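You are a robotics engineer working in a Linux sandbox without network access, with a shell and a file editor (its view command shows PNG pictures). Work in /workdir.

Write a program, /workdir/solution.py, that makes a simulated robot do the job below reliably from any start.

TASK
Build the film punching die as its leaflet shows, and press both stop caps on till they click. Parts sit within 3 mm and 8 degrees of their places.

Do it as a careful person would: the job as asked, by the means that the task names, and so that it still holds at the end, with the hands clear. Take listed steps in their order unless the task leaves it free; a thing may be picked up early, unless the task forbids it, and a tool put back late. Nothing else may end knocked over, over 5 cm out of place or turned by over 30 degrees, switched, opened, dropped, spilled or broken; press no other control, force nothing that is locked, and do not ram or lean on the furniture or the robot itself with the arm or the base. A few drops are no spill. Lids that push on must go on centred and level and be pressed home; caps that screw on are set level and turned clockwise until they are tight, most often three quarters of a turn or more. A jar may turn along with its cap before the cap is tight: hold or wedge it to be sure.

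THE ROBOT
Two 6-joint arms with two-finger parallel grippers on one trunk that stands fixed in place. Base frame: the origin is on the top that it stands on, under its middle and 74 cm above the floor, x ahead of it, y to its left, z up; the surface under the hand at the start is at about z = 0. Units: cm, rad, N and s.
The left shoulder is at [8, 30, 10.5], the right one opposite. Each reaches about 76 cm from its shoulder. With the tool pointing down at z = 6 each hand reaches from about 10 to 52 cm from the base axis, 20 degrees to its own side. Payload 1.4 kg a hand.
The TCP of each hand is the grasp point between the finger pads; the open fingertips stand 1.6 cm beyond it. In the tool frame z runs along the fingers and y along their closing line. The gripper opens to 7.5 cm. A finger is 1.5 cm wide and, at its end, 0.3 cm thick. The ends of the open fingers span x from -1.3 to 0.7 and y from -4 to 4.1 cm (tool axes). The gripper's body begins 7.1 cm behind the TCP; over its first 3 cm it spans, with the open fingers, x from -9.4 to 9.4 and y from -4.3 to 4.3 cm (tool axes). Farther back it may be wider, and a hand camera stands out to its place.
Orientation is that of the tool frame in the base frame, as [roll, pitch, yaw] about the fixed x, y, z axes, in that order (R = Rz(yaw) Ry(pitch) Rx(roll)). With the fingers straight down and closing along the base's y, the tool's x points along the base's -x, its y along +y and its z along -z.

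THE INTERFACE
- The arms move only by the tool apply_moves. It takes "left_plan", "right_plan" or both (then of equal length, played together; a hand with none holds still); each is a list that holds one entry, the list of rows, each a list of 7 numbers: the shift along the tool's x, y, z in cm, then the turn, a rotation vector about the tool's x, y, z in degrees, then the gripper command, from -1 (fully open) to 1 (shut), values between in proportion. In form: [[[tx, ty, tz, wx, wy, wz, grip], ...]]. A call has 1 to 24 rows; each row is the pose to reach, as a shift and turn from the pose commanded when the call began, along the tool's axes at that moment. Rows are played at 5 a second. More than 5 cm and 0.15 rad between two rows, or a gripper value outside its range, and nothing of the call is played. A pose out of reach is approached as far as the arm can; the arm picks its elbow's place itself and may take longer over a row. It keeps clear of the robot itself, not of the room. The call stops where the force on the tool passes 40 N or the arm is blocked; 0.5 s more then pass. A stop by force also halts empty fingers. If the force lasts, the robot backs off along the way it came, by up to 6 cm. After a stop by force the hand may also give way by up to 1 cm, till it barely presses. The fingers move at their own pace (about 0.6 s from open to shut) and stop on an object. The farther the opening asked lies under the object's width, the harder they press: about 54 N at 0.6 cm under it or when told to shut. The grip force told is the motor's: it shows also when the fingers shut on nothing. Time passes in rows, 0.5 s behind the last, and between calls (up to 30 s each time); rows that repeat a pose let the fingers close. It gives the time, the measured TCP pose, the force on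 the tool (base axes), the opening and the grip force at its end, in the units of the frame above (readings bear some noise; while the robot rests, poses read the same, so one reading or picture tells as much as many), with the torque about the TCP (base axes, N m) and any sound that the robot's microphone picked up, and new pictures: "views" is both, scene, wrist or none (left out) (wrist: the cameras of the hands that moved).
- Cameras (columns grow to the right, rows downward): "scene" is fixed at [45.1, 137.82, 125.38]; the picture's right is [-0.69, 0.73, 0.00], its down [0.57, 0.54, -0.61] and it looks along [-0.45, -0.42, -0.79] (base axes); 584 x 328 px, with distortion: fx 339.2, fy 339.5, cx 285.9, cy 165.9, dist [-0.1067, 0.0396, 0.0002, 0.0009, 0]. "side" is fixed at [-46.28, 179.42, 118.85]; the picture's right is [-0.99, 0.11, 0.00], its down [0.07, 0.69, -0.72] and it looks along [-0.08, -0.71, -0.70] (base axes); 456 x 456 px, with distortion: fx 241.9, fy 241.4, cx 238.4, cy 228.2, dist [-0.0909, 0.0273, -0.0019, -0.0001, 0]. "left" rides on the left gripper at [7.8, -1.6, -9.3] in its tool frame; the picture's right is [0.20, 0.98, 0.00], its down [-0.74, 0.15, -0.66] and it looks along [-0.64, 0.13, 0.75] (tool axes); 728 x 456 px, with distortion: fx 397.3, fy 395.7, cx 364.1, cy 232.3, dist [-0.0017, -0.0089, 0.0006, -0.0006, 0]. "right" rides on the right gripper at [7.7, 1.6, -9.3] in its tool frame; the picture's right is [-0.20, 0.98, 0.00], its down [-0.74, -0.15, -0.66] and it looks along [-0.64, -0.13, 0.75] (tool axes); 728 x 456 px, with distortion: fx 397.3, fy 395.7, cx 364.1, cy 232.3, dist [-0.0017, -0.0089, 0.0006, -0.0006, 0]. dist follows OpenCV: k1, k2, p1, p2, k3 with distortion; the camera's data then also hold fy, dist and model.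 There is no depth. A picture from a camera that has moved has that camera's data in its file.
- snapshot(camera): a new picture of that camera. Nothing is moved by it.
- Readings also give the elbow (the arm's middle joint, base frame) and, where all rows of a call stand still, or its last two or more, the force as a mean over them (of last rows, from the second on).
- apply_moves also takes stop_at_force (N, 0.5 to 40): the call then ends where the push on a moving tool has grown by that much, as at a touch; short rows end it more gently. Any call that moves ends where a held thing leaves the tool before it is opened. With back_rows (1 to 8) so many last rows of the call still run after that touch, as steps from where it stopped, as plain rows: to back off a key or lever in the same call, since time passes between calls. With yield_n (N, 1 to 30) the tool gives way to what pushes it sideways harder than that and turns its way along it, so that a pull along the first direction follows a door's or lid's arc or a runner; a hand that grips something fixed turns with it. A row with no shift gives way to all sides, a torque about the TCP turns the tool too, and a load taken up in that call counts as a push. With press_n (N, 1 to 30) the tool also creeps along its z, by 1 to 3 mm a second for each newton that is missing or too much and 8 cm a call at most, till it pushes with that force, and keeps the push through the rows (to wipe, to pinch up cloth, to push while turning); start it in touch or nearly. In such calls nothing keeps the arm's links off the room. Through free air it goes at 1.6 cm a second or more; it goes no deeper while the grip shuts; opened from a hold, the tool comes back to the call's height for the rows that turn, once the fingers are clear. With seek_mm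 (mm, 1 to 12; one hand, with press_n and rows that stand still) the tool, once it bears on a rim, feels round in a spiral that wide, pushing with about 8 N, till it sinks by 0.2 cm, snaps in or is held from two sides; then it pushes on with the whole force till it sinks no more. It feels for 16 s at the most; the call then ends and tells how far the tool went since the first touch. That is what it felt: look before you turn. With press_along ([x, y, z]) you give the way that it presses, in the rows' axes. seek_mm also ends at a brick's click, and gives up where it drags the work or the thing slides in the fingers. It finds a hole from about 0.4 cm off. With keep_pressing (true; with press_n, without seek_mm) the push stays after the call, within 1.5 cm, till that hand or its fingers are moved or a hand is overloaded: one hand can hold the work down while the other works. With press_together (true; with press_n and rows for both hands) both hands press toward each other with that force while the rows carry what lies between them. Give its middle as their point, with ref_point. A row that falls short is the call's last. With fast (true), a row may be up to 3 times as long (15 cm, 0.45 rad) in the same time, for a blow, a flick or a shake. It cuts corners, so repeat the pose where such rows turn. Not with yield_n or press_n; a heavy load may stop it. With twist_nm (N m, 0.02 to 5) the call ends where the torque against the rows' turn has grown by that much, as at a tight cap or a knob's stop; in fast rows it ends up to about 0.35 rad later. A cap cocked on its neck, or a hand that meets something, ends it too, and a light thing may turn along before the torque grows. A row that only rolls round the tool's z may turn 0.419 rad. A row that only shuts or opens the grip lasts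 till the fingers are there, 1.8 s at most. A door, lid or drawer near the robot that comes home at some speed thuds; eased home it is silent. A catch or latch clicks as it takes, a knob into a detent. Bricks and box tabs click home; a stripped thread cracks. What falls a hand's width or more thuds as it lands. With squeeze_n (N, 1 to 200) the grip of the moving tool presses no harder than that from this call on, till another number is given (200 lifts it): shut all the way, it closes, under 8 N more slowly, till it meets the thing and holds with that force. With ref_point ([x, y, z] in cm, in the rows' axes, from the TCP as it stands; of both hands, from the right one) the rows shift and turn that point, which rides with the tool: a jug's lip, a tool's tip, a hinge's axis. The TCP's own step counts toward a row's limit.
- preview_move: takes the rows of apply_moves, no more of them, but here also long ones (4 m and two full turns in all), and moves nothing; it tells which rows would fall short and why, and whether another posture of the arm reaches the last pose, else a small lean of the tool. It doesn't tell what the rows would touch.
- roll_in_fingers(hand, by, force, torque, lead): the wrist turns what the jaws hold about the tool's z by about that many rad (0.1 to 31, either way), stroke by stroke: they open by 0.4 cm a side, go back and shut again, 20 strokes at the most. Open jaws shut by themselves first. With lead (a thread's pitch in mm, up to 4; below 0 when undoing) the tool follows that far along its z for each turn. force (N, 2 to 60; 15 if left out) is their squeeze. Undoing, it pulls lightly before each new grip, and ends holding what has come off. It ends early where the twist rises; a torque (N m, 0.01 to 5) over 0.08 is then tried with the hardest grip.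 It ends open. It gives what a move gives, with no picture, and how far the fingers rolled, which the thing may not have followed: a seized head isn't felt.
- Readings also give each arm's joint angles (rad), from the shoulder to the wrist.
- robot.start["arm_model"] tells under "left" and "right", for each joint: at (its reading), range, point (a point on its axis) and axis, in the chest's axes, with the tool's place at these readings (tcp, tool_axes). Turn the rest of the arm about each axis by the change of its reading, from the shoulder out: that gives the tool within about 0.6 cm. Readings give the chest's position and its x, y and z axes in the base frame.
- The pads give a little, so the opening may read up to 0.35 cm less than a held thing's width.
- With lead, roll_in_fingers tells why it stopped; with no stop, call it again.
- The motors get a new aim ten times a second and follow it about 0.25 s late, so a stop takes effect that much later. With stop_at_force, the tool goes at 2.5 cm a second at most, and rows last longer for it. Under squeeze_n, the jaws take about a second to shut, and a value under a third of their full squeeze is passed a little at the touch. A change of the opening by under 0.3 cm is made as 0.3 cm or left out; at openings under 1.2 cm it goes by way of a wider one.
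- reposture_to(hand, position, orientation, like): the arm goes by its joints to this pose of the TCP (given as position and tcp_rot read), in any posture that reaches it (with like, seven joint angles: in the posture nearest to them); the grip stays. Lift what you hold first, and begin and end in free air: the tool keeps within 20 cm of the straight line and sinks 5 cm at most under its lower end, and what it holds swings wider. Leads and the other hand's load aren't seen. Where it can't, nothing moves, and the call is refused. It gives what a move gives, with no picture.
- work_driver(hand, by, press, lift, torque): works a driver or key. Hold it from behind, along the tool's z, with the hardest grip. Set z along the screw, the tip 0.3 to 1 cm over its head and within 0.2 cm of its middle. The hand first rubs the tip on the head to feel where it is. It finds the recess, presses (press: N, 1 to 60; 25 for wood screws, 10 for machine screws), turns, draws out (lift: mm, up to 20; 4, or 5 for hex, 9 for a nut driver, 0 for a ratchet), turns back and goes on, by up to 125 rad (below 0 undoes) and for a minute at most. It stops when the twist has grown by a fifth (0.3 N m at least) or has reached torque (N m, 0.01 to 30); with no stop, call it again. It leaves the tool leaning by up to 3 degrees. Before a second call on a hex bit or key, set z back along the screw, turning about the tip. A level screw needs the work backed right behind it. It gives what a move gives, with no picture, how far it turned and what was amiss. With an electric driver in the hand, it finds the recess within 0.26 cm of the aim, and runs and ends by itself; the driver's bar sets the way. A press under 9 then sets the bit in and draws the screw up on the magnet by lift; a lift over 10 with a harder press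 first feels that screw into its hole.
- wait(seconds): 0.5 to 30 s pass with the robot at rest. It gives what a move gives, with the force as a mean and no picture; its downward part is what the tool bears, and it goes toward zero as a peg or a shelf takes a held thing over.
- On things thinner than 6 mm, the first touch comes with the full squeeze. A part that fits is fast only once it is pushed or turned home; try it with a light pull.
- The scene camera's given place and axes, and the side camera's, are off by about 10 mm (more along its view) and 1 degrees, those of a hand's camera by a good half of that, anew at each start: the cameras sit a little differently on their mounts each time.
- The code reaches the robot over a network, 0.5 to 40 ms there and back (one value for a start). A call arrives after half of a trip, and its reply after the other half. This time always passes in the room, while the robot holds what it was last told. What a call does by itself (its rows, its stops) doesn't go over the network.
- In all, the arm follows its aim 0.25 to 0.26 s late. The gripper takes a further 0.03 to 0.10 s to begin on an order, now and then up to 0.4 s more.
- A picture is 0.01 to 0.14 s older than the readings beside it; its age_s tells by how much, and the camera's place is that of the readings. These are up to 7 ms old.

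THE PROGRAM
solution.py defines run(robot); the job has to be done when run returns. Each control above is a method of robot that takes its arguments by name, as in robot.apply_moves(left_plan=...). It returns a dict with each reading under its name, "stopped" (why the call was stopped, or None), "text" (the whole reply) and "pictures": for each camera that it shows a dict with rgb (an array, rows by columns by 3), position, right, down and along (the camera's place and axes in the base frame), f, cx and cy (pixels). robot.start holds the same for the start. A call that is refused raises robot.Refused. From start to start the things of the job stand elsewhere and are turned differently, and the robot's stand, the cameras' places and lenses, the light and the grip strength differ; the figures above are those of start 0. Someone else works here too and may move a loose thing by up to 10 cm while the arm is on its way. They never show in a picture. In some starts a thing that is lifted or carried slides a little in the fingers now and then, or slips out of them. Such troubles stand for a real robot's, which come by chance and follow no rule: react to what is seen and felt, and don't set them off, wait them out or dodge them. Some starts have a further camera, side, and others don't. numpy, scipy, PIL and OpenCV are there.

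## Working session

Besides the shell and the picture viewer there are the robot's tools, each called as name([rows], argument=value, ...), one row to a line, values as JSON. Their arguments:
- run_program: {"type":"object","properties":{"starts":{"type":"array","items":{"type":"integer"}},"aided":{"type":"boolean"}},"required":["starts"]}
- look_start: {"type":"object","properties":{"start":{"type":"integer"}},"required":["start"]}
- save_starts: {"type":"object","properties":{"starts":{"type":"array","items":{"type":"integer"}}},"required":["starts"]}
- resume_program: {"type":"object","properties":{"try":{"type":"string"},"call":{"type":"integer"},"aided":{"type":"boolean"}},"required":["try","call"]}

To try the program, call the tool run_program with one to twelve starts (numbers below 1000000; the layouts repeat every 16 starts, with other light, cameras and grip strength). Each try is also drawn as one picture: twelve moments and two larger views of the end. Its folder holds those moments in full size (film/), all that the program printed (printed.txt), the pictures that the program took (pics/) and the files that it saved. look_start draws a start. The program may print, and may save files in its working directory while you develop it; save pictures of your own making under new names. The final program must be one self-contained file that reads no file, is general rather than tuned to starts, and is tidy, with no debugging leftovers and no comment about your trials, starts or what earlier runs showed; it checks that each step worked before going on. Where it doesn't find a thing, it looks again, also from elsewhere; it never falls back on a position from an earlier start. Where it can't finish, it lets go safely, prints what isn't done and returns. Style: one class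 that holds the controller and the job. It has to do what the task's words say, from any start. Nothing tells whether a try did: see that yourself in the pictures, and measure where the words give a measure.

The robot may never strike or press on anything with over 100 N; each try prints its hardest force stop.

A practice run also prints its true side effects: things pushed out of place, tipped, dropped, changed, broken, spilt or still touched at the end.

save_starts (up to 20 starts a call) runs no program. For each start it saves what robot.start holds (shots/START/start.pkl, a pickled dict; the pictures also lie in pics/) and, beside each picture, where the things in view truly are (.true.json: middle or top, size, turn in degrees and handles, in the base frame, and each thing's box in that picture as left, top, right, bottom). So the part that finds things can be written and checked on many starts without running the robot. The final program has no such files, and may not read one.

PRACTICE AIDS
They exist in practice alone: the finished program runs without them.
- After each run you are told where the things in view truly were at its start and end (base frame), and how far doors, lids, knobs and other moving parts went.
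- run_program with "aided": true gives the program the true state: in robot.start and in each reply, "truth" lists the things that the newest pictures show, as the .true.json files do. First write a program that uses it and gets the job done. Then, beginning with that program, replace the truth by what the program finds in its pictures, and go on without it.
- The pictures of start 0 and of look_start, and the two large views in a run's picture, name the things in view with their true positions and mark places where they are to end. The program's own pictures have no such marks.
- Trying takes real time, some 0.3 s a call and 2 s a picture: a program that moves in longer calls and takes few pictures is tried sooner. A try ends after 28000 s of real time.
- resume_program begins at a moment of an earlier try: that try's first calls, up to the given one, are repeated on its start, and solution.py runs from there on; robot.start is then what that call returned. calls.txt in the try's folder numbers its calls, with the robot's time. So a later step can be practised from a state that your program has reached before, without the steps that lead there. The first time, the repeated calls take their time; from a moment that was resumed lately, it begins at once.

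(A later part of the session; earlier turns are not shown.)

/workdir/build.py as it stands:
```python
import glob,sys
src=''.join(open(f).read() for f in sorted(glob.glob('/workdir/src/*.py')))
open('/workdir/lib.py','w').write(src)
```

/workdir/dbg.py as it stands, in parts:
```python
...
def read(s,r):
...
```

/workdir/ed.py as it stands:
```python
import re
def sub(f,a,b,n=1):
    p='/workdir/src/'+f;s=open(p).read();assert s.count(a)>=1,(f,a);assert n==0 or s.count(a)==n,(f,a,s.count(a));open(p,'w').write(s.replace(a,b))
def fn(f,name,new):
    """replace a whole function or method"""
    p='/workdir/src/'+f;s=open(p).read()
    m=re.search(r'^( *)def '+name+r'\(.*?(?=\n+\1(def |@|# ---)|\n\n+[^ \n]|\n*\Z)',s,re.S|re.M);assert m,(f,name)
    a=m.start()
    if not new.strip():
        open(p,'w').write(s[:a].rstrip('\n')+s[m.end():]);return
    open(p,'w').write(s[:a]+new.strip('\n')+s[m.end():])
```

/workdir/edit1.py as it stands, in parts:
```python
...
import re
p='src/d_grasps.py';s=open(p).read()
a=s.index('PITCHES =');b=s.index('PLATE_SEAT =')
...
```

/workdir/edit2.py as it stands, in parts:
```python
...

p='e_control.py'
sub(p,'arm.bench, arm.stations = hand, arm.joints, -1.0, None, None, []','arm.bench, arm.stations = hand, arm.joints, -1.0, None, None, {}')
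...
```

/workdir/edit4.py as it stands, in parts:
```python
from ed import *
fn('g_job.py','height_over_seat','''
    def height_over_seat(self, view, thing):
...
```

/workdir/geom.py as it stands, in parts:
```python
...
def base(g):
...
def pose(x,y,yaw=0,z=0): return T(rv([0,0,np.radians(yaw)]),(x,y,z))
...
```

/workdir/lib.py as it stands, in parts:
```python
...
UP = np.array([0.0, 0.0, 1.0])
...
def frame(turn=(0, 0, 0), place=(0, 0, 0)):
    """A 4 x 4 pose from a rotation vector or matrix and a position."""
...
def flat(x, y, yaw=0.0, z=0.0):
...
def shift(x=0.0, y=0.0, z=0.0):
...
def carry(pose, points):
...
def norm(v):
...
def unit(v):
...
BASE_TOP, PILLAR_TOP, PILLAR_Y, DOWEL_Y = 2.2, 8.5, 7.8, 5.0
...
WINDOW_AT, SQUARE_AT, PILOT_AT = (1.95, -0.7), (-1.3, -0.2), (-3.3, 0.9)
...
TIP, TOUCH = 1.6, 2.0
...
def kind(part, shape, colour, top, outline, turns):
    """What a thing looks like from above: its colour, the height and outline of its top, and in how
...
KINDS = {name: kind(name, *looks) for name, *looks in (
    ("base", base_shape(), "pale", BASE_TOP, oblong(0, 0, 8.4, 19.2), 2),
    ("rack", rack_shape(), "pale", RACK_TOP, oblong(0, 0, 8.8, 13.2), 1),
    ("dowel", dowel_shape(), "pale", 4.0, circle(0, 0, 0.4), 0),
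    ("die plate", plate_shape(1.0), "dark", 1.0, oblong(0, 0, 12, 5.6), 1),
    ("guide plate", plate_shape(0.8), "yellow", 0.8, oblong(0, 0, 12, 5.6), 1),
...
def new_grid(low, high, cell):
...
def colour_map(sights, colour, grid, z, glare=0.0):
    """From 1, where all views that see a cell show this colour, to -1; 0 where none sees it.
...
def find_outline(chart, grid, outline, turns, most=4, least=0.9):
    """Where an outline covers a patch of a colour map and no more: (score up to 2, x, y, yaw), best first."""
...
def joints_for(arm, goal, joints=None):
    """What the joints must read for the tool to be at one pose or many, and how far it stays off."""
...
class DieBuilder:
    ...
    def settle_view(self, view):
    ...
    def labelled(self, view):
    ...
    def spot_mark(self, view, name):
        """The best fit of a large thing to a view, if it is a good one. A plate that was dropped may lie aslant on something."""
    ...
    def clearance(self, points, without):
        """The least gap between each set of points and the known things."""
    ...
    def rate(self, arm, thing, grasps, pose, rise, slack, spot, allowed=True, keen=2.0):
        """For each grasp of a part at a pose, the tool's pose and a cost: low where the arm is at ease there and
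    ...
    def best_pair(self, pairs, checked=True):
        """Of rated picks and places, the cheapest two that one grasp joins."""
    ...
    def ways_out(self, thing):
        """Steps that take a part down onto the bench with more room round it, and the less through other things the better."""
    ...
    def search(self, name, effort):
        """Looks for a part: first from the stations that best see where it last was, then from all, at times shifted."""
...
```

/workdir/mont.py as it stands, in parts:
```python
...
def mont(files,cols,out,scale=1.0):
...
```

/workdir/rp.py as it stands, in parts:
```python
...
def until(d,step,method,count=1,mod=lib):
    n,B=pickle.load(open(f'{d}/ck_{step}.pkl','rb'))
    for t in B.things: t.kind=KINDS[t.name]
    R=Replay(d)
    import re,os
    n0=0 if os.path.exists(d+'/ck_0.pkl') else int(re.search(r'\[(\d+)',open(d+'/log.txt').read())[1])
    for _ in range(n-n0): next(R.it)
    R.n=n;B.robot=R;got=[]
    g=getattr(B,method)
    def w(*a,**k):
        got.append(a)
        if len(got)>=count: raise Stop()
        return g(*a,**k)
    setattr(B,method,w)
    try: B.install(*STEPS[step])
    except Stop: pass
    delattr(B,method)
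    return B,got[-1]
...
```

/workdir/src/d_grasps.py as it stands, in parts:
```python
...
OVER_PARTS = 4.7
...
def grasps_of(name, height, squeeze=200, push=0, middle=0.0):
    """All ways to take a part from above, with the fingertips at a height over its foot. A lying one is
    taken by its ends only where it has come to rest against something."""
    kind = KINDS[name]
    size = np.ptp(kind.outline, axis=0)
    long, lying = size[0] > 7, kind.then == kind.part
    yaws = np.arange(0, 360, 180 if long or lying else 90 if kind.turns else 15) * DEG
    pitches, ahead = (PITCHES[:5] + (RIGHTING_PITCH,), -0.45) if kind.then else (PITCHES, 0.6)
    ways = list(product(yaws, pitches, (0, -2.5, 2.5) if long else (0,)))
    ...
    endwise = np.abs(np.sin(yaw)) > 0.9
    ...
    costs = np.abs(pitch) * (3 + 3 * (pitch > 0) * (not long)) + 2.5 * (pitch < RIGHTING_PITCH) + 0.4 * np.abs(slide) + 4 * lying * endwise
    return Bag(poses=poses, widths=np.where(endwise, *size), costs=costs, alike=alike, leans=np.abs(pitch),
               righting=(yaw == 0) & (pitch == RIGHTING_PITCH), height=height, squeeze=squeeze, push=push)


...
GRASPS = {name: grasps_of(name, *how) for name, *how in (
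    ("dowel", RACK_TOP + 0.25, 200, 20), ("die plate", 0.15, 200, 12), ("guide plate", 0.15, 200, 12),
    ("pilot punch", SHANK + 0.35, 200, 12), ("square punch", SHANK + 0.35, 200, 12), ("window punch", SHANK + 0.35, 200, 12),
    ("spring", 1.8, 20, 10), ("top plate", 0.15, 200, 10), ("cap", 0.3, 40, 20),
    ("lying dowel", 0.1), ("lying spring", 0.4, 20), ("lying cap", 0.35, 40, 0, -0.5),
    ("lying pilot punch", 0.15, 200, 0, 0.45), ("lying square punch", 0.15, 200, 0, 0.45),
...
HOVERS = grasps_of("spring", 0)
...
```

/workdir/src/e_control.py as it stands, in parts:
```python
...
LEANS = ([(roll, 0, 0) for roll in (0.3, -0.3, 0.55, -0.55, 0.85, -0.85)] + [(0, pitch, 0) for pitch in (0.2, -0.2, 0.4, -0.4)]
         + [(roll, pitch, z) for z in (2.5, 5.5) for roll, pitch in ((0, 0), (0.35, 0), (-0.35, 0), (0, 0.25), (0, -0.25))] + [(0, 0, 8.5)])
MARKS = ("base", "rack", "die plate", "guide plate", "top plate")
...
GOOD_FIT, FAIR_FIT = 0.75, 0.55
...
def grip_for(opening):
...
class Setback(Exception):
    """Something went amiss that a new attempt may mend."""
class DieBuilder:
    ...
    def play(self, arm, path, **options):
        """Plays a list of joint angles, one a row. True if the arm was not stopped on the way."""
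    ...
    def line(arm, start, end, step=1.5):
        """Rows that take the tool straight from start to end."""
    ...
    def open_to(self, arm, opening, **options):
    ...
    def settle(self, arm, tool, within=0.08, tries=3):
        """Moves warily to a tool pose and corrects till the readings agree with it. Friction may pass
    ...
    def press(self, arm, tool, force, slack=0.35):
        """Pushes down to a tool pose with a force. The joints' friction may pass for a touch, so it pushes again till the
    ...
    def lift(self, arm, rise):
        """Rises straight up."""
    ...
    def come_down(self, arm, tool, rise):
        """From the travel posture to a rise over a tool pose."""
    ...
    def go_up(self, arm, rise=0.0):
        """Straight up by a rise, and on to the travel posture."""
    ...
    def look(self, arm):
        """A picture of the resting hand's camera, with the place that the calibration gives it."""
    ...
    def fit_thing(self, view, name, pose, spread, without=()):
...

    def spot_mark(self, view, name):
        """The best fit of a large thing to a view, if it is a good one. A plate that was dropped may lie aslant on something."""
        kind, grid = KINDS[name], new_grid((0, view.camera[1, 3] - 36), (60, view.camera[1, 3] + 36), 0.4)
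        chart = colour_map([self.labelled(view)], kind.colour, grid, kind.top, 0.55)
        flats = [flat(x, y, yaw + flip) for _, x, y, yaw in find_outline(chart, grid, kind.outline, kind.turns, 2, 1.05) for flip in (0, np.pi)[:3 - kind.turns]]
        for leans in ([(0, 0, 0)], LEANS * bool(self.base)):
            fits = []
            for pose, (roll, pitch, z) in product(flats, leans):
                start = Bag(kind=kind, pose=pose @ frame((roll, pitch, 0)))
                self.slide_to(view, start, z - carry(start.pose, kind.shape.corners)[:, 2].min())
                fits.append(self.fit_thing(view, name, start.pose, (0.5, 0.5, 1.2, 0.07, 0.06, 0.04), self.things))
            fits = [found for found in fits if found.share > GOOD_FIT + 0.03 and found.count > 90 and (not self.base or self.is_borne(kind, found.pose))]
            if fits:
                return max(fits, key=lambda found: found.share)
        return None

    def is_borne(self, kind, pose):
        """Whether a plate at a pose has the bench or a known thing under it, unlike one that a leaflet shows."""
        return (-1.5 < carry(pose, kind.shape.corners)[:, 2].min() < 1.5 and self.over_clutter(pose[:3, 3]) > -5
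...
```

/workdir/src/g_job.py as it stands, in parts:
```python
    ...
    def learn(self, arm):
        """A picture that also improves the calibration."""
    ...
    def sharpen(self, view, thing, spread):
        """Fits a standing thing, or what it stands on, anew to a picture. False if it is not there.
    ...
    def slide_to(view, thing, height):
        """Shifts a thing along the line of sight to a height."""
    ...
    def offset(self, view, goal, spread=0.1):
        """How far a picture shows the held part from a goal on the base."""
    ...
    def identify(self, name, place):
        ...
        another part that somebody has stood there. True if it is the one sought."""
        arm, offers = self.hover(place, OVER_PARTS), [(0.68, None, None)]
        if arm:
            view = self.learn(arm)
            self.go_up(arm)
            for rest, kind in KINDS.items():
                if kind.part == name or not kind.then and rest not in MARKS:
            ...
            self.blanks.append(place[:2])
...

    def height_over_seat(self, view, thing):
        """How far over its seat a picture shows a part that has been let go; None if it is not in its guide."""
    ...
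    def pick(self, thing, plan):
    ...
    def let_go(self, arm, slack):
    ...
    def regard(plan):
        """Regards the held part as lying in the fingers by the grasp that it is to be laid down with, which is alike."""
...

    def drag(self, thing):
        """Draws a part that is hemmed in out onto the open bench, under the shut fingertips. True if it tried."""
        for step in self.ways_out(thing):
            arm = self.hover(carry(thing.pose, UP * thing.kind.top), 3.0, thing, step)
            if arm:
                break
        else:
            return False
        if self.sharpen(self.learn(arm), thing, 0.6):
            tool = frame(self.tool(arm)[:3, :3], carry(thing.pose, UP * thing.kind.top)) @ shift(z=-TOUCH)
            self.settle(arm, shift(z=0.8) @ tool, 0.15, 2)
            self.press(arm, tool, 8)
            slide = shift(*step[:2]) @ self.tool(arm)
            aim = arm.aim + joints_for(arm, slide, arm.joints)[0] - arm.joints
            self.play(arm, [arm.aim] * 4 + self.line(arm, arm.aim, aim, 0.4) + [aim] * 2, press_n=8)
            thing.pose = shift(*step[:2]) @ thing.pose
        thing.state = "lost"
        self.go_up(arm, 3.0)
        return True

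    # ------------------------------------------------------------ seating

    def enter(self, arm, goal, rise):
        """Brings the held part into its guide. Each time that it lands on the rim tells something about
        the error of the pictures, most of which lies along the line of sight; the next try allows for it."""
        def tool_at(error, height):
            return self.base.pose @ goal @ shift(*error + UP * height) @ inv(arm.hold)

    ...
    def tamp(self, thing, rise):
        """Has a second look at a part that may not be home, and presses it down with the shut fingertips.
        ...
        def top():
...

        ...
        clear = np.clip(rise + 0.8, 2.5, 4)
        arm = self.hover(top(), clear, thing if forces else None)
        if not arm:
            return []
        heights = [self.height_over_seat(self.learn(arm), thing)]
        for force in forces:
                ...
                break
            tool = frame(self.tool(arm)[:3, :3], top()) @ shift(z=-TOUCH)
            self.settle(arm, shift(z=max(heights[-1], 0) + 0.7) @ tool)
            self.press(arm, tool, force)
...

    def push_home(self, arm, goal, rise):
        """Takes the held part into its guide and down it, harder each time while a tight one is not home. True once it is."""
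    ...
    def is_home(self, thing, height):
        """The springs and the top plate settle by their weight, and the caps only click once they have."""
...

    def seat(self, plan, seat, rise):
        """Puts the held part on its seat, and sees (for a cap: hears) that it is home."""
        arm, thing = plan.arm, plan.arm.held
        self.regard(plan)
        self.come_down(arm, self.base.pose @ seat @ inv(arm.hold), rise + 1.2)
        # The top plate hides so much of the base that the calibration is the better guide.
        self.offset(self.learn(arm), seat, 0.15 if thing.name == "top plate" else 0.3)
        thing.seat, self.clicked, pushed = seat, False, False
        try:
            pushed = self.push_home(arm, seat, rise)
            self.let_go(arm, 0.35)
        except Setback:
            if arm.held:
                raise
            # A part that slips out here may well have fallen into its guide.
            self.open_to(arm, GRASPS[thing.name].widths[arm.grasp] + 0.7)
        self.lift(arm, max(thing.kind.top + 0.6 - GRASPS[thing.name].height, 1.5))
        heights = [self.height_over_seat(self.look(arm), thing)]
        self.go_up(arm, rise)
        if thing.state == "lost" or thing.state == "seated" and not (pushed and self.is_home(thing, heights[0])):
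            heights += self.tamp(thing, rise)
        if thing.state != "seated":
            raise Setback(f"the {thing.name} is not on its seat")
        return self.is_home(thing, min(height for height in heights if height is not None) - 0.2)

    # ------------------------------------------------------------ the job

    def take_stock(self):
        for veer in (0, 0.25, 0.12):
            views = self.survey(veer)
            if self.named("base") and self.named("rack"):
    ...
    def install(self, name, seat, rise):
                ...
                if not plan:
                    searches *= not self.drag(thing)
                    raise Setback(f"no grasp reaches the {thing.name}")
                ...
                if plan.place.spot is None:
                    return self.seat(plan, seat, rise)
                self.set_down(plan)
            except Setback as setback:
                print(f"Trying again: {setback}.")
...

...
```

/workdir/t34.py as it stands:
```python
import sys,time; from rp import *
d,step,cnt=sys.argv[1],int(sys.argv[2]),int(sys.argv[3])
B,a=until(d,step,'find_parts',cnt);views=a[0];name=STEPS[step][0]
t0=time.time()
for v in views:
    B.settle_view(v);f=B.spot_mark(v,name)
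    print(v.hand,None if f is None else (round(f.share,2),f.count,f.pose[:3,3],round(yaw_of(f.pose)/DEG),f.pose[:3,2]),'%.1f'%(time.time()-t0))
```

```bash
cd /workdir; W=190 ./lg 037_start251 offset; W=190 ./lg 038_start253 offset
```

```text
[172] STEP 3 guide plate t=0 real 223
[174] PLAN guide plate [12.46  7.73] left cost 2.7 pitch 0.00 grasp 0 0 
[187] PICKED width 5.59 hold (0.06 0.00 -0.10|0.0 -0.2 0.0)
[188]    >> stopped in row 23 (left hand): the held thing left the tool
[188] SETBACK the guide plate slipped out of the fingers
[190] SEARCH guide plate 0
[200] THINGS [('spring', 'loose', [14.6, 18.6])]
[200] SEARCH guide plate 1
[227] THINGS [('spring', 'loose', [14.6, 18.6])]
[227] SEARCH guide plate 2
[256] THINGS [('spring', 'loose', [14.6, 18.6])]
[256] SEARCH guide plate 3
[284] THINGS [('spring', 'loose', [14.6, 18.6])]
[284] SEARCH guide plate 4
[311] THINGS [('spring', 'loose', [14.6, 18.6])]
[313] END t=522 real 427
[176] STEP 3 guide plate t=0 real 239
[178] PLAN guide plate [20.23 32.11] left cost 5.7 pitch -0.35 grasp 36 36 
[191] PICKED width 5.58 hold (-0.00 -0.00 -0.04|-0.0 -0.2 0.0)
[192]    >> stopped in row 24 (left hand): the held thing left the tool
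[192] SETBACK the guide plate slipped out of the fingers
[194] SEARCH guide plate 0
[203] THINGS [('guide plate', 'loose', [35.3, 12.2])]
[203] PLAN none
[203] DRAG TRUE [35.1, 11.4, 0.4] yaw -89.0 tilt 0
[203] WAYS guide plate [35.32 12.17  0.  ] [0. 0. 1.] [array([3. , 5.2, 0. ]), array([2.  , 3.46, 0.  ]), array([4.  , 6.93, 0.  ]), array([6.93, 4.  , 0.  ])]
[212]   press 8 dz -0.00 F [-4.8  2.2 -1.4]
[216] DRAGGED True
[216] SEARCH guide plate 0
[225] THINGS [('guide plate', 'loose', [35.3, 12.2])]
[225] PLAN none
[225] DRAG TRUE [35.2, 11.5, 0.4] yaw -89.0 tilt 0
[225] WAYS guide plate [35.32 12.2   0.  ] [0. 0. 1.] [array([3. , 5.2, 0. ]), array([2.  , 3.46, 0.  ]), array([4.  , 6.93, 0.  ]), array([6.93, 4.  , 0.  ])]
[234]   press 8 dz -0.04 F [-2.7  2.3 -0.5]
[238] DRAGGED True
[238] SEARCH guide plate 0
[248] THINGS [('guide plate', 'loose', [35.4, 12.2])]
[248] PLAN none
[248] DRAG TRUE [35.2, 11.5, 0.4] yaw -89.0 tilt 0
[248] WAYS guide plate [35.36 12.18  0.  ] [0. 0. 1.] [array([3. , 5.2, 0. ]), array([2.  , 3.46, 0.  ]), array([4.  , 6.93, 0.  ]), array([6.93, 4.  , 0.  ])]
[256]   press 8 dz -0.03 F [-1.8  0.7 -0.3]
[260] DRAGGED True
[260] SEARCH guide plate 0
[270] THINGS [('guide plate', 'loose', [35.4, 12.3])]
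[270] PLAN none
[270] DRAG TRUE [35.2, 11.5, 0.4] yaw -89.0 tilt 0
[270] WAYS guide plate [35.39 12.27  0.  ] [0. 0. 1.] [array([3. , 5.2, 0. ]), array([2.  , 3.46, 0.  ]), array([4.  , 6.93, 0.  ]), array([6.93, 4.  , 0.  ])]
[278]   press 8 dz -0.01 F [-0.4  0.4  1. ]
[282] DRAGGED True
[282] SEARCH guide plate 0
[292] THINGS [('guide plate', 'loose', [35.4, 12.2])]
[292] PLAN none
[292] DRAG TRUE [35.2, 11.5, 0.4] yaw -89.0 tilt 0
[292] WAYS guide plate [35.39 12.25  0.  ] [0. 0. 1.] [array([3. , 5.2, 0. ]), array([2.  , 3.46, 0.  ]), array([4.  , 6.93, 0.  ]), array([8., 0., 0.])]
[301]   press 8 dz -0.03 F [ 0.1  0.1 -0.2]
[305] DRAGGED True
[305] SEARCH guide plate 0
[314] THINGS [('guide plate', 'loose', [35.4, 12.2])]
[314] PLAN none
[314] DRAG TRUE [35.2, 11.5, 0.4] yaw -89.0 tilt 0
[314] WAYS guide plate [35.42 12.25  0.  ] [0. 0. 1.] [array([3. , 5.2, 0. ]), array([2.  , 3.46, 0.  ]), array([4.  , 6.93, 0.  ]), array([8., 0., 0.])]
[323]   press 8 dz -0.02 F [-0.5  1.4  0.2]
[327] DRAGGED True
[327] SEARCH guide plate 0
[336] THINGS [('guide plate', 'loose', [35.5, 12.3])]
[336] PLAN none
[336] DRAG TRUE [35.3, 11.6, 0.4] yaw -89.0 tilt 0
[336] WAYS guide plate [35.46 12.32  0.  ] [0. 0. 1.] [array([3. , 5.2, 0. ]), array([2.  , 3.46, 0.  ]), array([4.  , 6.93, 0.  ]), array([6.93, 4.  , 0.  ])]
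[345]   press 8 dz -0.04 F [ 0.2 -0.8  0.7]
[349] DRAGGED True
[349] SEARCH guide plate 0
[358] THINGS [('guide plate', 'loose', [35.4, 12.4])]
[358] PLAN none
[358] DRAG TRUE [35.3, 11.6, 0.4] yaw -89.0 tilt 0
[358] WAYS guide plate [35.44 12.36  0.  ] [0. 0. 1.] [array([3. , 5.2, 0. ]), array([2.  , 3.46, 0.  ]), array([4.  , 6.93, 0.  ]), array([6.93, 4.  , 0.  ])]
[367]   press 8 dz 0.01 F [ 0.1 -0.4  0.1]
[371] DRAGGED True
[371] SEARCH guide plate 0
[380] THINGS [('guide plate', 'loose', [35.5, 12.4])]
[380] PLAN none
[380] DRAG TRUE [35.3, 11.7, 0.4] yaw -89.0 tilt 0
[380] WAYS guide plate [35.52 12.39  0.  ] [0. 0. 1.] [array([3. , 5.2, 0. ]), array([2.  , 3.46, 0.  ]), array([ 1.25, -2.17,  0.  ]), array([4.  , 6.93, 0.  ])]
[388]   press 8 dz -0.01 F [0.7 0.4 1.3]
[392] DRAGGED True
[392] SEARCH guide plate 0
[402] THINGS [('guide plate', 'loose', [35.5, 12.4])]
[402] PLAN none
[402] DRAG TRUE [35.3, 11.7, 0.4] yaw -89.0 tilt 0
[402] WAYS guide plate [35.55 12.43  0.  ] [0. 0. 1.] [array([3. , 5.2, 0. ]), array([2.  , 3.46, 0.  ]), array([4.  , 6.93, 0.  ]), array([ 1.25, -2.17,  0.  ])]
[412]   press 8 dz -0.01 F [-1.7  0.9  0.4]
[416] DRAGGED True
[416] SEARCH guide plate 0
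[425] THINGS [('guide plate', 'loose', [35.6, 12.4])]
[425] PLAN none
[425] DRAG TRUE [35.4, 11.7, 0.4] yaw -89.0 tilt 0
[425] WAYS guide plate [35.56 12.44  0.  ] [0. 0. 1.] [array([2.  , 3.46, 0.  ]), array([3. , 5.2, 0. ]), array([4.  , 6.93, 0.  ]), array([6.93, 4.  , 0.  ])]
[434]   press 8 dz -0.02 F [0.  0.7 0.3]
[438] DRAGGED True
[438] SEARCH guide plate 0
[450] THINGS [('guide plate', 'loose', [35.8, 12.7])]
[450] PLAN none
[450] DRAG TRUE [35.4, 11.7, 0.4] yaw -89.0 tilt 0
[450] WAYS guide plate [35.78 12.74  0.  ] [0. 0. 1.] [array([2.  , 3.46, 0.  ]), array([3. , 5.2, 0. ]), array([5.2, 3. , 0. ]), array([4.  , 6.93, 0.  ])]
[461]   press 8 dz -0.03 F [-0.2  0.3  0.7]
[465] DRAGGED True
[465] SEARCH guide plate 0
[477] THINGS [('guide plate', 'loose', [35.5, 12.4])]
[477] PLAN none
[477] DRAG TRUE [35.4, 11.7, 0.4] yaw -89.0 tilt 0
[477] WAYS guide plate [35.51 12.42  0.  ] [0. 0. 1.] [array([2.  , 3.46, 0.  ]), array([3. , 5.2, 0. ]), array([ 1.25, -2.17,  0.  ]), array([4.  , 6.93, 0.  ])]
[487]   press 8 dz -0.04 F [ 0.7 -0.5  0.5]
[491] DRAGGED True
[491] SEARCH guide plate 0
[502] THINGS [('guide plate', 'loose', [35.8, 12.7])]
[502] PLAN none
[502] DRAG TRUE [35.4, 11.7, 0.4] yaw -89.0 tilt 0
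[502] WAYS guide plate [35.8  12.71  0.  ] [0. 0. 1.] [array([2.  , 3.46, 0.  ]), array([3. , 5.2, 0. ]), array([5.2, 3. , 0. ]), array([4.  , 6.93, 0.  ])]
[513]   press 8 dz -0.00 F [ 5.8 -2.5  1. ]
[517] DRAGGED True
[517] SEARCH guide plate 0
[529] THINGS [('guide plate', 'loose', [35.6, 12.4])]
[529] PLAN none
[529] DRAG TRUE [35.4, 11.7, 0.4] yaw -89.0 tilt 0
[529] WAYS guide plate [35.6  12.43  0.  ] [0. 0. 1.] [array([3. , 5.2, 0. ]), array([2.  , 3.46, 0.  ]), array([ 1.25, -2.17,  0.  ]), array([6.93, 4.  , 0.  ])]
[539]   press 8 dz -0.02 F [ 0.2 -0.9  1. ]
[543] DRAGGED True
[543] SEARCH guide plate 0
[552] THINGS [('guide plate', 'loose', [35.6, 12.5])]
[552] PLAN none
[552] DRAG TRUE [35.4, 11.8, 0.4] yaw -89.0 tilt 0
[552] WAYS guide plate [35.55 12.47  0.  ] [0. 0. 1.] [array([3. , 5.2, 0. ]), array([2.  , 3.46, 0.  ]), array([ 1.25, -2.17,  0.  ]), array([4.  , 6.93, 0.  ])]
[560]   press 8 dz -0.04 F [-1.7  0.5  0.4]
[564] DRAGGED True
[564] SEARCH guide plate 0
[574] THINGS [('guide plate', 'loose', [35.5, 12.5])]
[574] PLAN none
[574] DRAG TRUE [35.4, 11.8, 0.4] yaw -89.0 tilt 0
[574] WAYS guide plate [35.53 12.47  0.  ] [0. 0. 1.] [array([2.  , 3.46, 0.  ]), array([3. , 5.2, 0. ]), array([6.93, 4.  , 0.  ]), array([8., 0., 0.])]
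[583]   press 8 dz -0.05 F [-2.5  2.4  0. ]
[587] DRAGGED True
[589] END t=1256 real 1100
```

```bash
cd /workdir; python3 - <<'E'
s=open('rp.py').read()
if 'n0' not in s:
    s=s.replace("    for _ in range(n): next(R.it)","    import re,os\n    n0=0 if os.path.exists(d+'/ck_0.pkl') else int(re.search(r'\\[(\\d+)',open(d+'/log.txt').read())[1])\n    for _ in range(n-n0): next(R.it)")
open('rp.py','w').write(s)
E
cat > t36.py <<'E'
import sys,time; from rp import *
from mont import mont
d,step,cnt=sys.argv[1],int(sys.argv[2]),int(sys.argv[3])
B,a=until(d,step,'find_parts',cnt);views=a[0];name=STEPS[step][0];kind=KINDS[name];ims=[]
for view in views:
    B.settle_view(view);grid=new_grid((0, view.camera[1, 3] - 36), (60, view.camera[1, 3] + 36), 0.4)
    chart=colour_map([B.labelled(view)], kind.colour, grid, kind.top, 0.55)
    f=B.spot_mark(view,name)
    print(np.array(find_outline(chart, grid, kind.outline, kind.turns, 3, .6)).round(2).tolist(),None if f is None else (round(f.share,2),f.count,f.pose[:3,3],f.pose[:3,2]))
    ims.append(view.rgb[...,::-1].clip(0,255).astype('u1'))
mont(ims[:6],3,'v/a.png',.7)
E
python3 t36.py runs/037_start251 3 1; grep -h "PLAN none" -B1 runs/0[23]*/log.txt | grep -v "PLAN none\|^--" | cut -c1-130 | grep -v "guide plate" | head -20
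```

```text
Trying again: the guide plate slipped out of the fingers.
[[0.68, 24.8, 14.75, 1.62], [0.64, 26.4, 5.95, 0.61]] None
[[0.64, 26.8, 11.0, 2.13], [0.62, 26.4, 5.0, 0.71]] None
[[0.71, 28.0, 7.03, 1.62], [0.61, 52.0, -0.17, 1.52]] None
[[0.66, 27.6, 7.47, 1.62]] None
[868] INSPECTED pilot punch [27.45 27.52] -90 TRUE [28.1, 27.4, 1.7] yaw -88.0 tilt 0
[258] INSPECTED lying dowel [51.36 56.57] 92 
[1297] THINGS [('spring', 'loose', [11.7, 35.3])]
[438] IDENTIFIED [22.64  4.51  0.  ] lying square punch [22.48  4.1 ] 113 TRUE [21.8, 3.1, 0.8] yaw 111.0 tilt 90
[470] IDENTIFIED [22.58  4.31  0.  ] lying square punch [22.34  4.08] 112 TRUE [21.8, 3.1, 0.8] yaw 111.0 tilt 90
[506] IDENTIFIED [23.21  6.14  0.  ] lying square punch [22.47  4.08] 112 TRUE [21.8, 3.1, 0.8] yaw 111.0 tilt 90
[699] STEP 5 square punch t=628 real 559
[783] THINGS [('square punch', 'loose', [13.8, 28.5])]
[949] SETBACK the arm was stopped on its way
[1046] SETBACK the arm was stopped on its way
[610] SETBACK the fingers do not get down beside the lying cap
[730] SETBACK the hand does not get to its place
```

View /workdir/v/a.png

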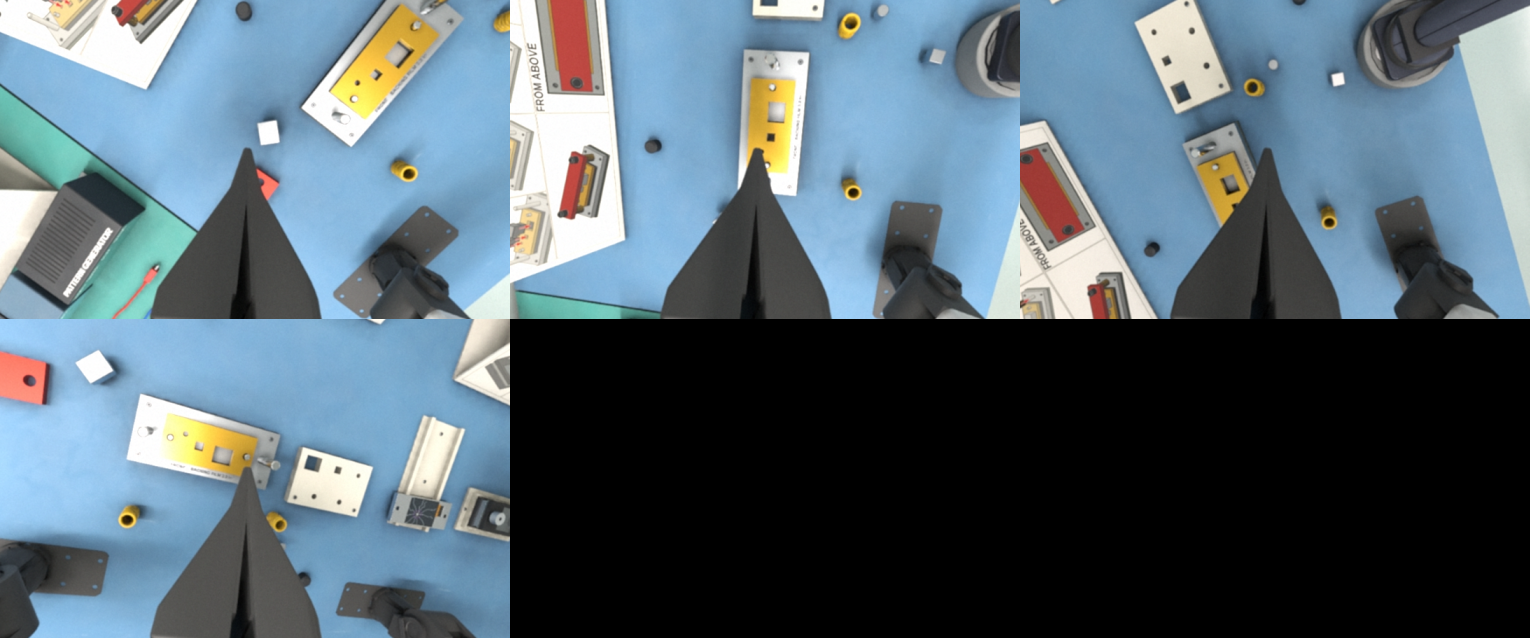

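```bash
cd /workdir; python3 - <<'E'
from ed import *
fn('e_control.py','spot_mark','''
    def spot_mark(self, view, name):
        """The best fit of a large thing to a view, if it is a good one. A plate that was dropped may lie on something, or aslant."""
        kind, grid = KINDS[name], new_grid((0, view.camera[1, 3] - 36), (60, view.camera[1, 3] + 36), 0.4)
        patches = [(score, x, y, yaw, z) for z, glare in [(0, 0.55)] + [(0, 0), (3, 0), (6, 0)] * bool(self.base)
                   for score, x, y, yaw in find_outline(colour_map([self.labelled(view)], kind.colour, grid, kind.top + z, glare),
                                                        grid, kind.outline, kind.turns, 2, 0.85 if self.base else 1.05)]
        for stage in ([(patch, (0, 0, patch[4])) for patch in patches], product(sorted(patches)[-2:], LEANS * bool(self.base))):
            fits = []
            for ((_, x, y, yaw, z), (roll, pitch, floor)), flip in product(stage, (0, np.pi)[:3 - kind.turns]):
                start = Bag(kind=kind, pose=flat(x, y, yaw + flip, z) @ frame((roll, pitch, 0)))
                self.slide_to(view, start, floor + z - carry(start.pose, kind.shape.corners)[:, 2].min())
                fits.append(self.fit_thing(view, name, start.pose, (0.5, 0.5, 1.2, 0.07, 0.06, 0.04), self.things))
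            fits = [found for found in fits if found.share > GOOD_FIT + 0.03 and found.count > 90 and (not self.base or self.is_borne(kind, found.pose))]
            if fits:
                return max(fits, key=lambda found: found.share)
        return None
''')
fn('g_job.py','hover','''
    def hover(self, place, height, thing=None, allowed=True, step=None):
        """Brings a hand to a height over a place; over a thing, shut, with room to go on down to it and
        sideways by a step. Gives the plan, if an arm gets there."""
        rise, slack = (height - 0.2, -HOVERS.widths[0] / 2) if thing else (0.2, 0.7)
        looks = []
        for arm in self.arms.values():
            looks.append(self.rate(arm, thing, HOVERS, shift(*place + (height - rise) * UP), rise, slack, place + 0.5 * UP, allowed, 5))
            if step is not None:
                looks[-1].costs += self.rate(arm, thing, HOVERS, shift(*place + step + 0.2 * UP), rise, slack, place, allowed, 0).costs
        plan = self.best_pair(list(zip(looks, looks)))
        if plan:
            plan.arm.grip = grip_for(plan.pick.openings[plan.grasp])
            self.come_down(plan.arm, plan.pick.tools[plan.grasp], rise)
        return plan
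''')
sub('g_job.py','''        arm, offers = self.hover(place, OVER_PARTS), [(0.68, None, None)]
        if arm:
            view = self.learn(arm)
            self.go_up(arm)
''','''        plan, offers = self.hover(place, OVER_PARTS), [(0.68, None, None)]
        if plan:
            view = self.learn(plan.arm)
            self.go_up(plan.arm)
''')
sub('g_job.py','''        arm = self.hover(top(), clear, thing if forces else None)
        if not arm:
            return []
''','''        plan = self.hover(top(), clear, thing, HOVERS.leans == 0) if forces else self.hover(top(), clear)
        if not plan:
            return []
        arm = plan.arm
''')
sub('g_job.py','''            tool = frame(self.tool(arm)[:3, :3], top()) @ shift(z=-TOUCH)
''','''            tool = shift(*top()) @ HOVERS.poses[plan.grasp]
''')
fn('g_job.py','drag','''
    def drag(self, thing):
        """Draws a plate that is hemmed in out into the open, with the shut fingertips in one of its holes. A small
        hole takes only their front corner, which holds across the fingers. True if it tried."""
        def tool():
            return shift(*carry(thing.pose, (*hole, thing.kind.top))) @ HOVERS.poses[plan.grasp]

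        holes = [(x, 0) for x in (-PILLAR_Y, PILLAR_Y)] if thing.name == "top plate" else [WINDOW_AT]
        for step in self.ways_out(thing):
            allowed = (HOVERS.pitches > 0.5) & (np.abs(HOVERS.poses[:, :2, 1] @ unit(step[:2])) > 0.8) | (HOVERS.leans < 0.6) & (len(holes) == 1)
            for hole in sorted(holes, key=lambda hole: -self.clearance(carry(thing.pose, [(*hole, 0)]), thing)):
                plan = self.hover(carry(thing.pose, (*hole, thing.kind.top)), 3.0, thing, allowed, step)
                if not plan:
                    continue
                arm = plan.arm
                if self.sharpen(self.learn(arm), thing, 0.6):
                    self.settle(arm, shift(z=0.6) @ tool(), 0.15, 2)
                    self.sharpen(self.look(arm), thing, 0.2)
                    self.settle(arm, shift(z=0.4) @ tool())
                    self.press(arm, shift(z=-0.5) @ tool(), 8)
                    aim = arm.aim + joints_for(arm, shift(*step[:2]) @ self.tool(arm), arm.joints)[0] - arm.joints
                    self.play(arm, [arm.aim] * 3 + self.line(arm, arm.aim, aim, 0.4) + [aim] * 2, press_n=8)
                thing.state = "lost"
                self.go_up(arm, 3.0)
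                return True
        return False
''')
sub('g_job.py','''searches *= not self.drag(thing)''','''searches = 0 if thing.name in MARKS and self.drag(thing) else searches''')
sub('d_grasps.py','alike=alike, leans=np.abs(pitch),','alike=alike, pitches=pitch, leans=np.abs(pitch),')
fn('g_job.py','seat','''
    def seat(self, plan, seat, rise):
        """Puts the held part on its seat, and sees (for a cap: hears) that it is home."""
        arm, thing = plan.arm, plan.arm.held
        self.regard(plan)
        thing.seat, self.clicked, pushed = seat, False, False
        try:
            self.come_down(arm, self.base.pose @ seat @ inv(arm.hold), rise + 1.2)
            # The top plate hides so much of the base that the calibration is the better guide.
            self.offset(self.learn(arm), seat, 0.15 if thing.name == "top plate" else 0.3)
            pushed = self.push_home(arm, seat, rise)
            self.let_go(arm, 0.35)
        except Setback as setback:
            # A part that slips out over its seat may well have fallen into its guide.
            if arm.held or norm(thing.pose[:2, 3] - (self.base.pose @ seat)[:2, 3]) > 2:
                raise
            print(f"Checking the seat: {setback}.")
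            self.open_to(arm, GRASPS[thing.name].widths[arm.grasp] + 0.7)
        self.lift(arm, max(thing.kind.top + 0.6 - GRASPS[thing.name].height, 1.5))
        heights = [self.height_over_seat(self.look(arm), thing)]
        self.go_up(arm, rise)
        if thing.state == "lost" or thing.state == "seated" and not (pushed and self.is_home(thing, heights[0])):
            heights += self.tamp(thing, rise)
        if thing.state != "seated":
            raise Setback(f"the {thing.name} is not on its seat")
        height = min(height for height in heights if height is not None)
        if not self.is_home(thing, height - 0.2):
            thing.state, thing.pose = "loose", shift(z=height) @ thing.pose
            raise Setback(f"the {thing.name} is not home")
''')
sub('g_job.py','''                    return self.seat(plan, seat, rise)
''','''                    self.seat(plan, seat, rise)
                    return True
''')
E
python3 build.py; python3 t36.py runs/037_start251 3 1;  python3 t34.py runs/036_start251 3 1
```

```text
Checking the seat: the guide plate slipped out of the fingers.
Checking the seat: the guide plate slipped out of the fingers.Traceback (most recent call last):
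  File "/workdir/t36.py", line 4, in <module>
    B,a=until(d,step,'find_parts',cnt);views=a[0];name=STEPS[step][0];kind=KINDS[name];ims=[]
        ~~~~~^^^^^^^^^^^^^^^^^^^^^^^^^
  File "/workdir/rp.py", line 21, in until
    try: B.install(*STEPS[step])
         ~~~~~~~~~^^^^^^^^^^^^^^
  File "/workdir/lib.py", line 1813, in install
    self.seat(plan, seat, rise)
    ~~~~~~~~~^^^^^^^^^^^^^^^^^^
  File "/workdir/lib.py", line 1721, in seat
    heights = [self.height_over_seat(self.look(arm), thing)]
                                     ~~~~~~~~~^^^^^
  File "/workdir/lib.py", line 967, in look
    view = new_view(self.robot.snapshot(camera=arm.hand)["pictures"][arm.hand])
                    ~~~~~~~~~~~~~~~~~~~^^^^^^^^^^^^^^^^^
  File "/workdir/rec.py", line 31, in call
    raise End(f'call {s.n}: {name} asked, {c[0]} recorded')
rec.End: call 191: snapshot asked, apply_moves recorded
Traceback (most recent call last):
  File "/workdir/t34.py", line 3, in <module>
    B,a=until(d,step,'find_parts',cnt);views=a[0];name=STEPS[step][0]
        ~~~~~^^^^^^^^^^^^^^^^^^^^^^^^^
  File "/workdir/rp.py", line 21, in until
    try: B.install(*STEPS[step])
         ~~~~~~~~~^^^^^^^^^^^^^^
  File "/workdir/lib.py", line 1813, in install
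    self.seat(plan, seat, rise)
    ~~~~~~~~~^^^^^^^^^^^^^^^^^^
  File "/workdir/lib.py", line 1721, in seat
    heights = [self.height_over_seat(self.look(arm), thing)]
                                     ~~~~~~~~~^^^^^
  File "/workdir/lib.py", line 967, in look
    view = new_view(self.robot.snapshot(camera=arm.hand)["pictures"][arm.hand])
                    ~~~~~~~~~~~~~~~~~~~^^^^^^^^^^^^^^^^^
  File "/workdir/rec.py", line 31, in call
    raise End(f'call {s.n}: {name} asked, {c[0]} recorded')
rec.End: call 191: snapshot asked, apply_moves recorded
```

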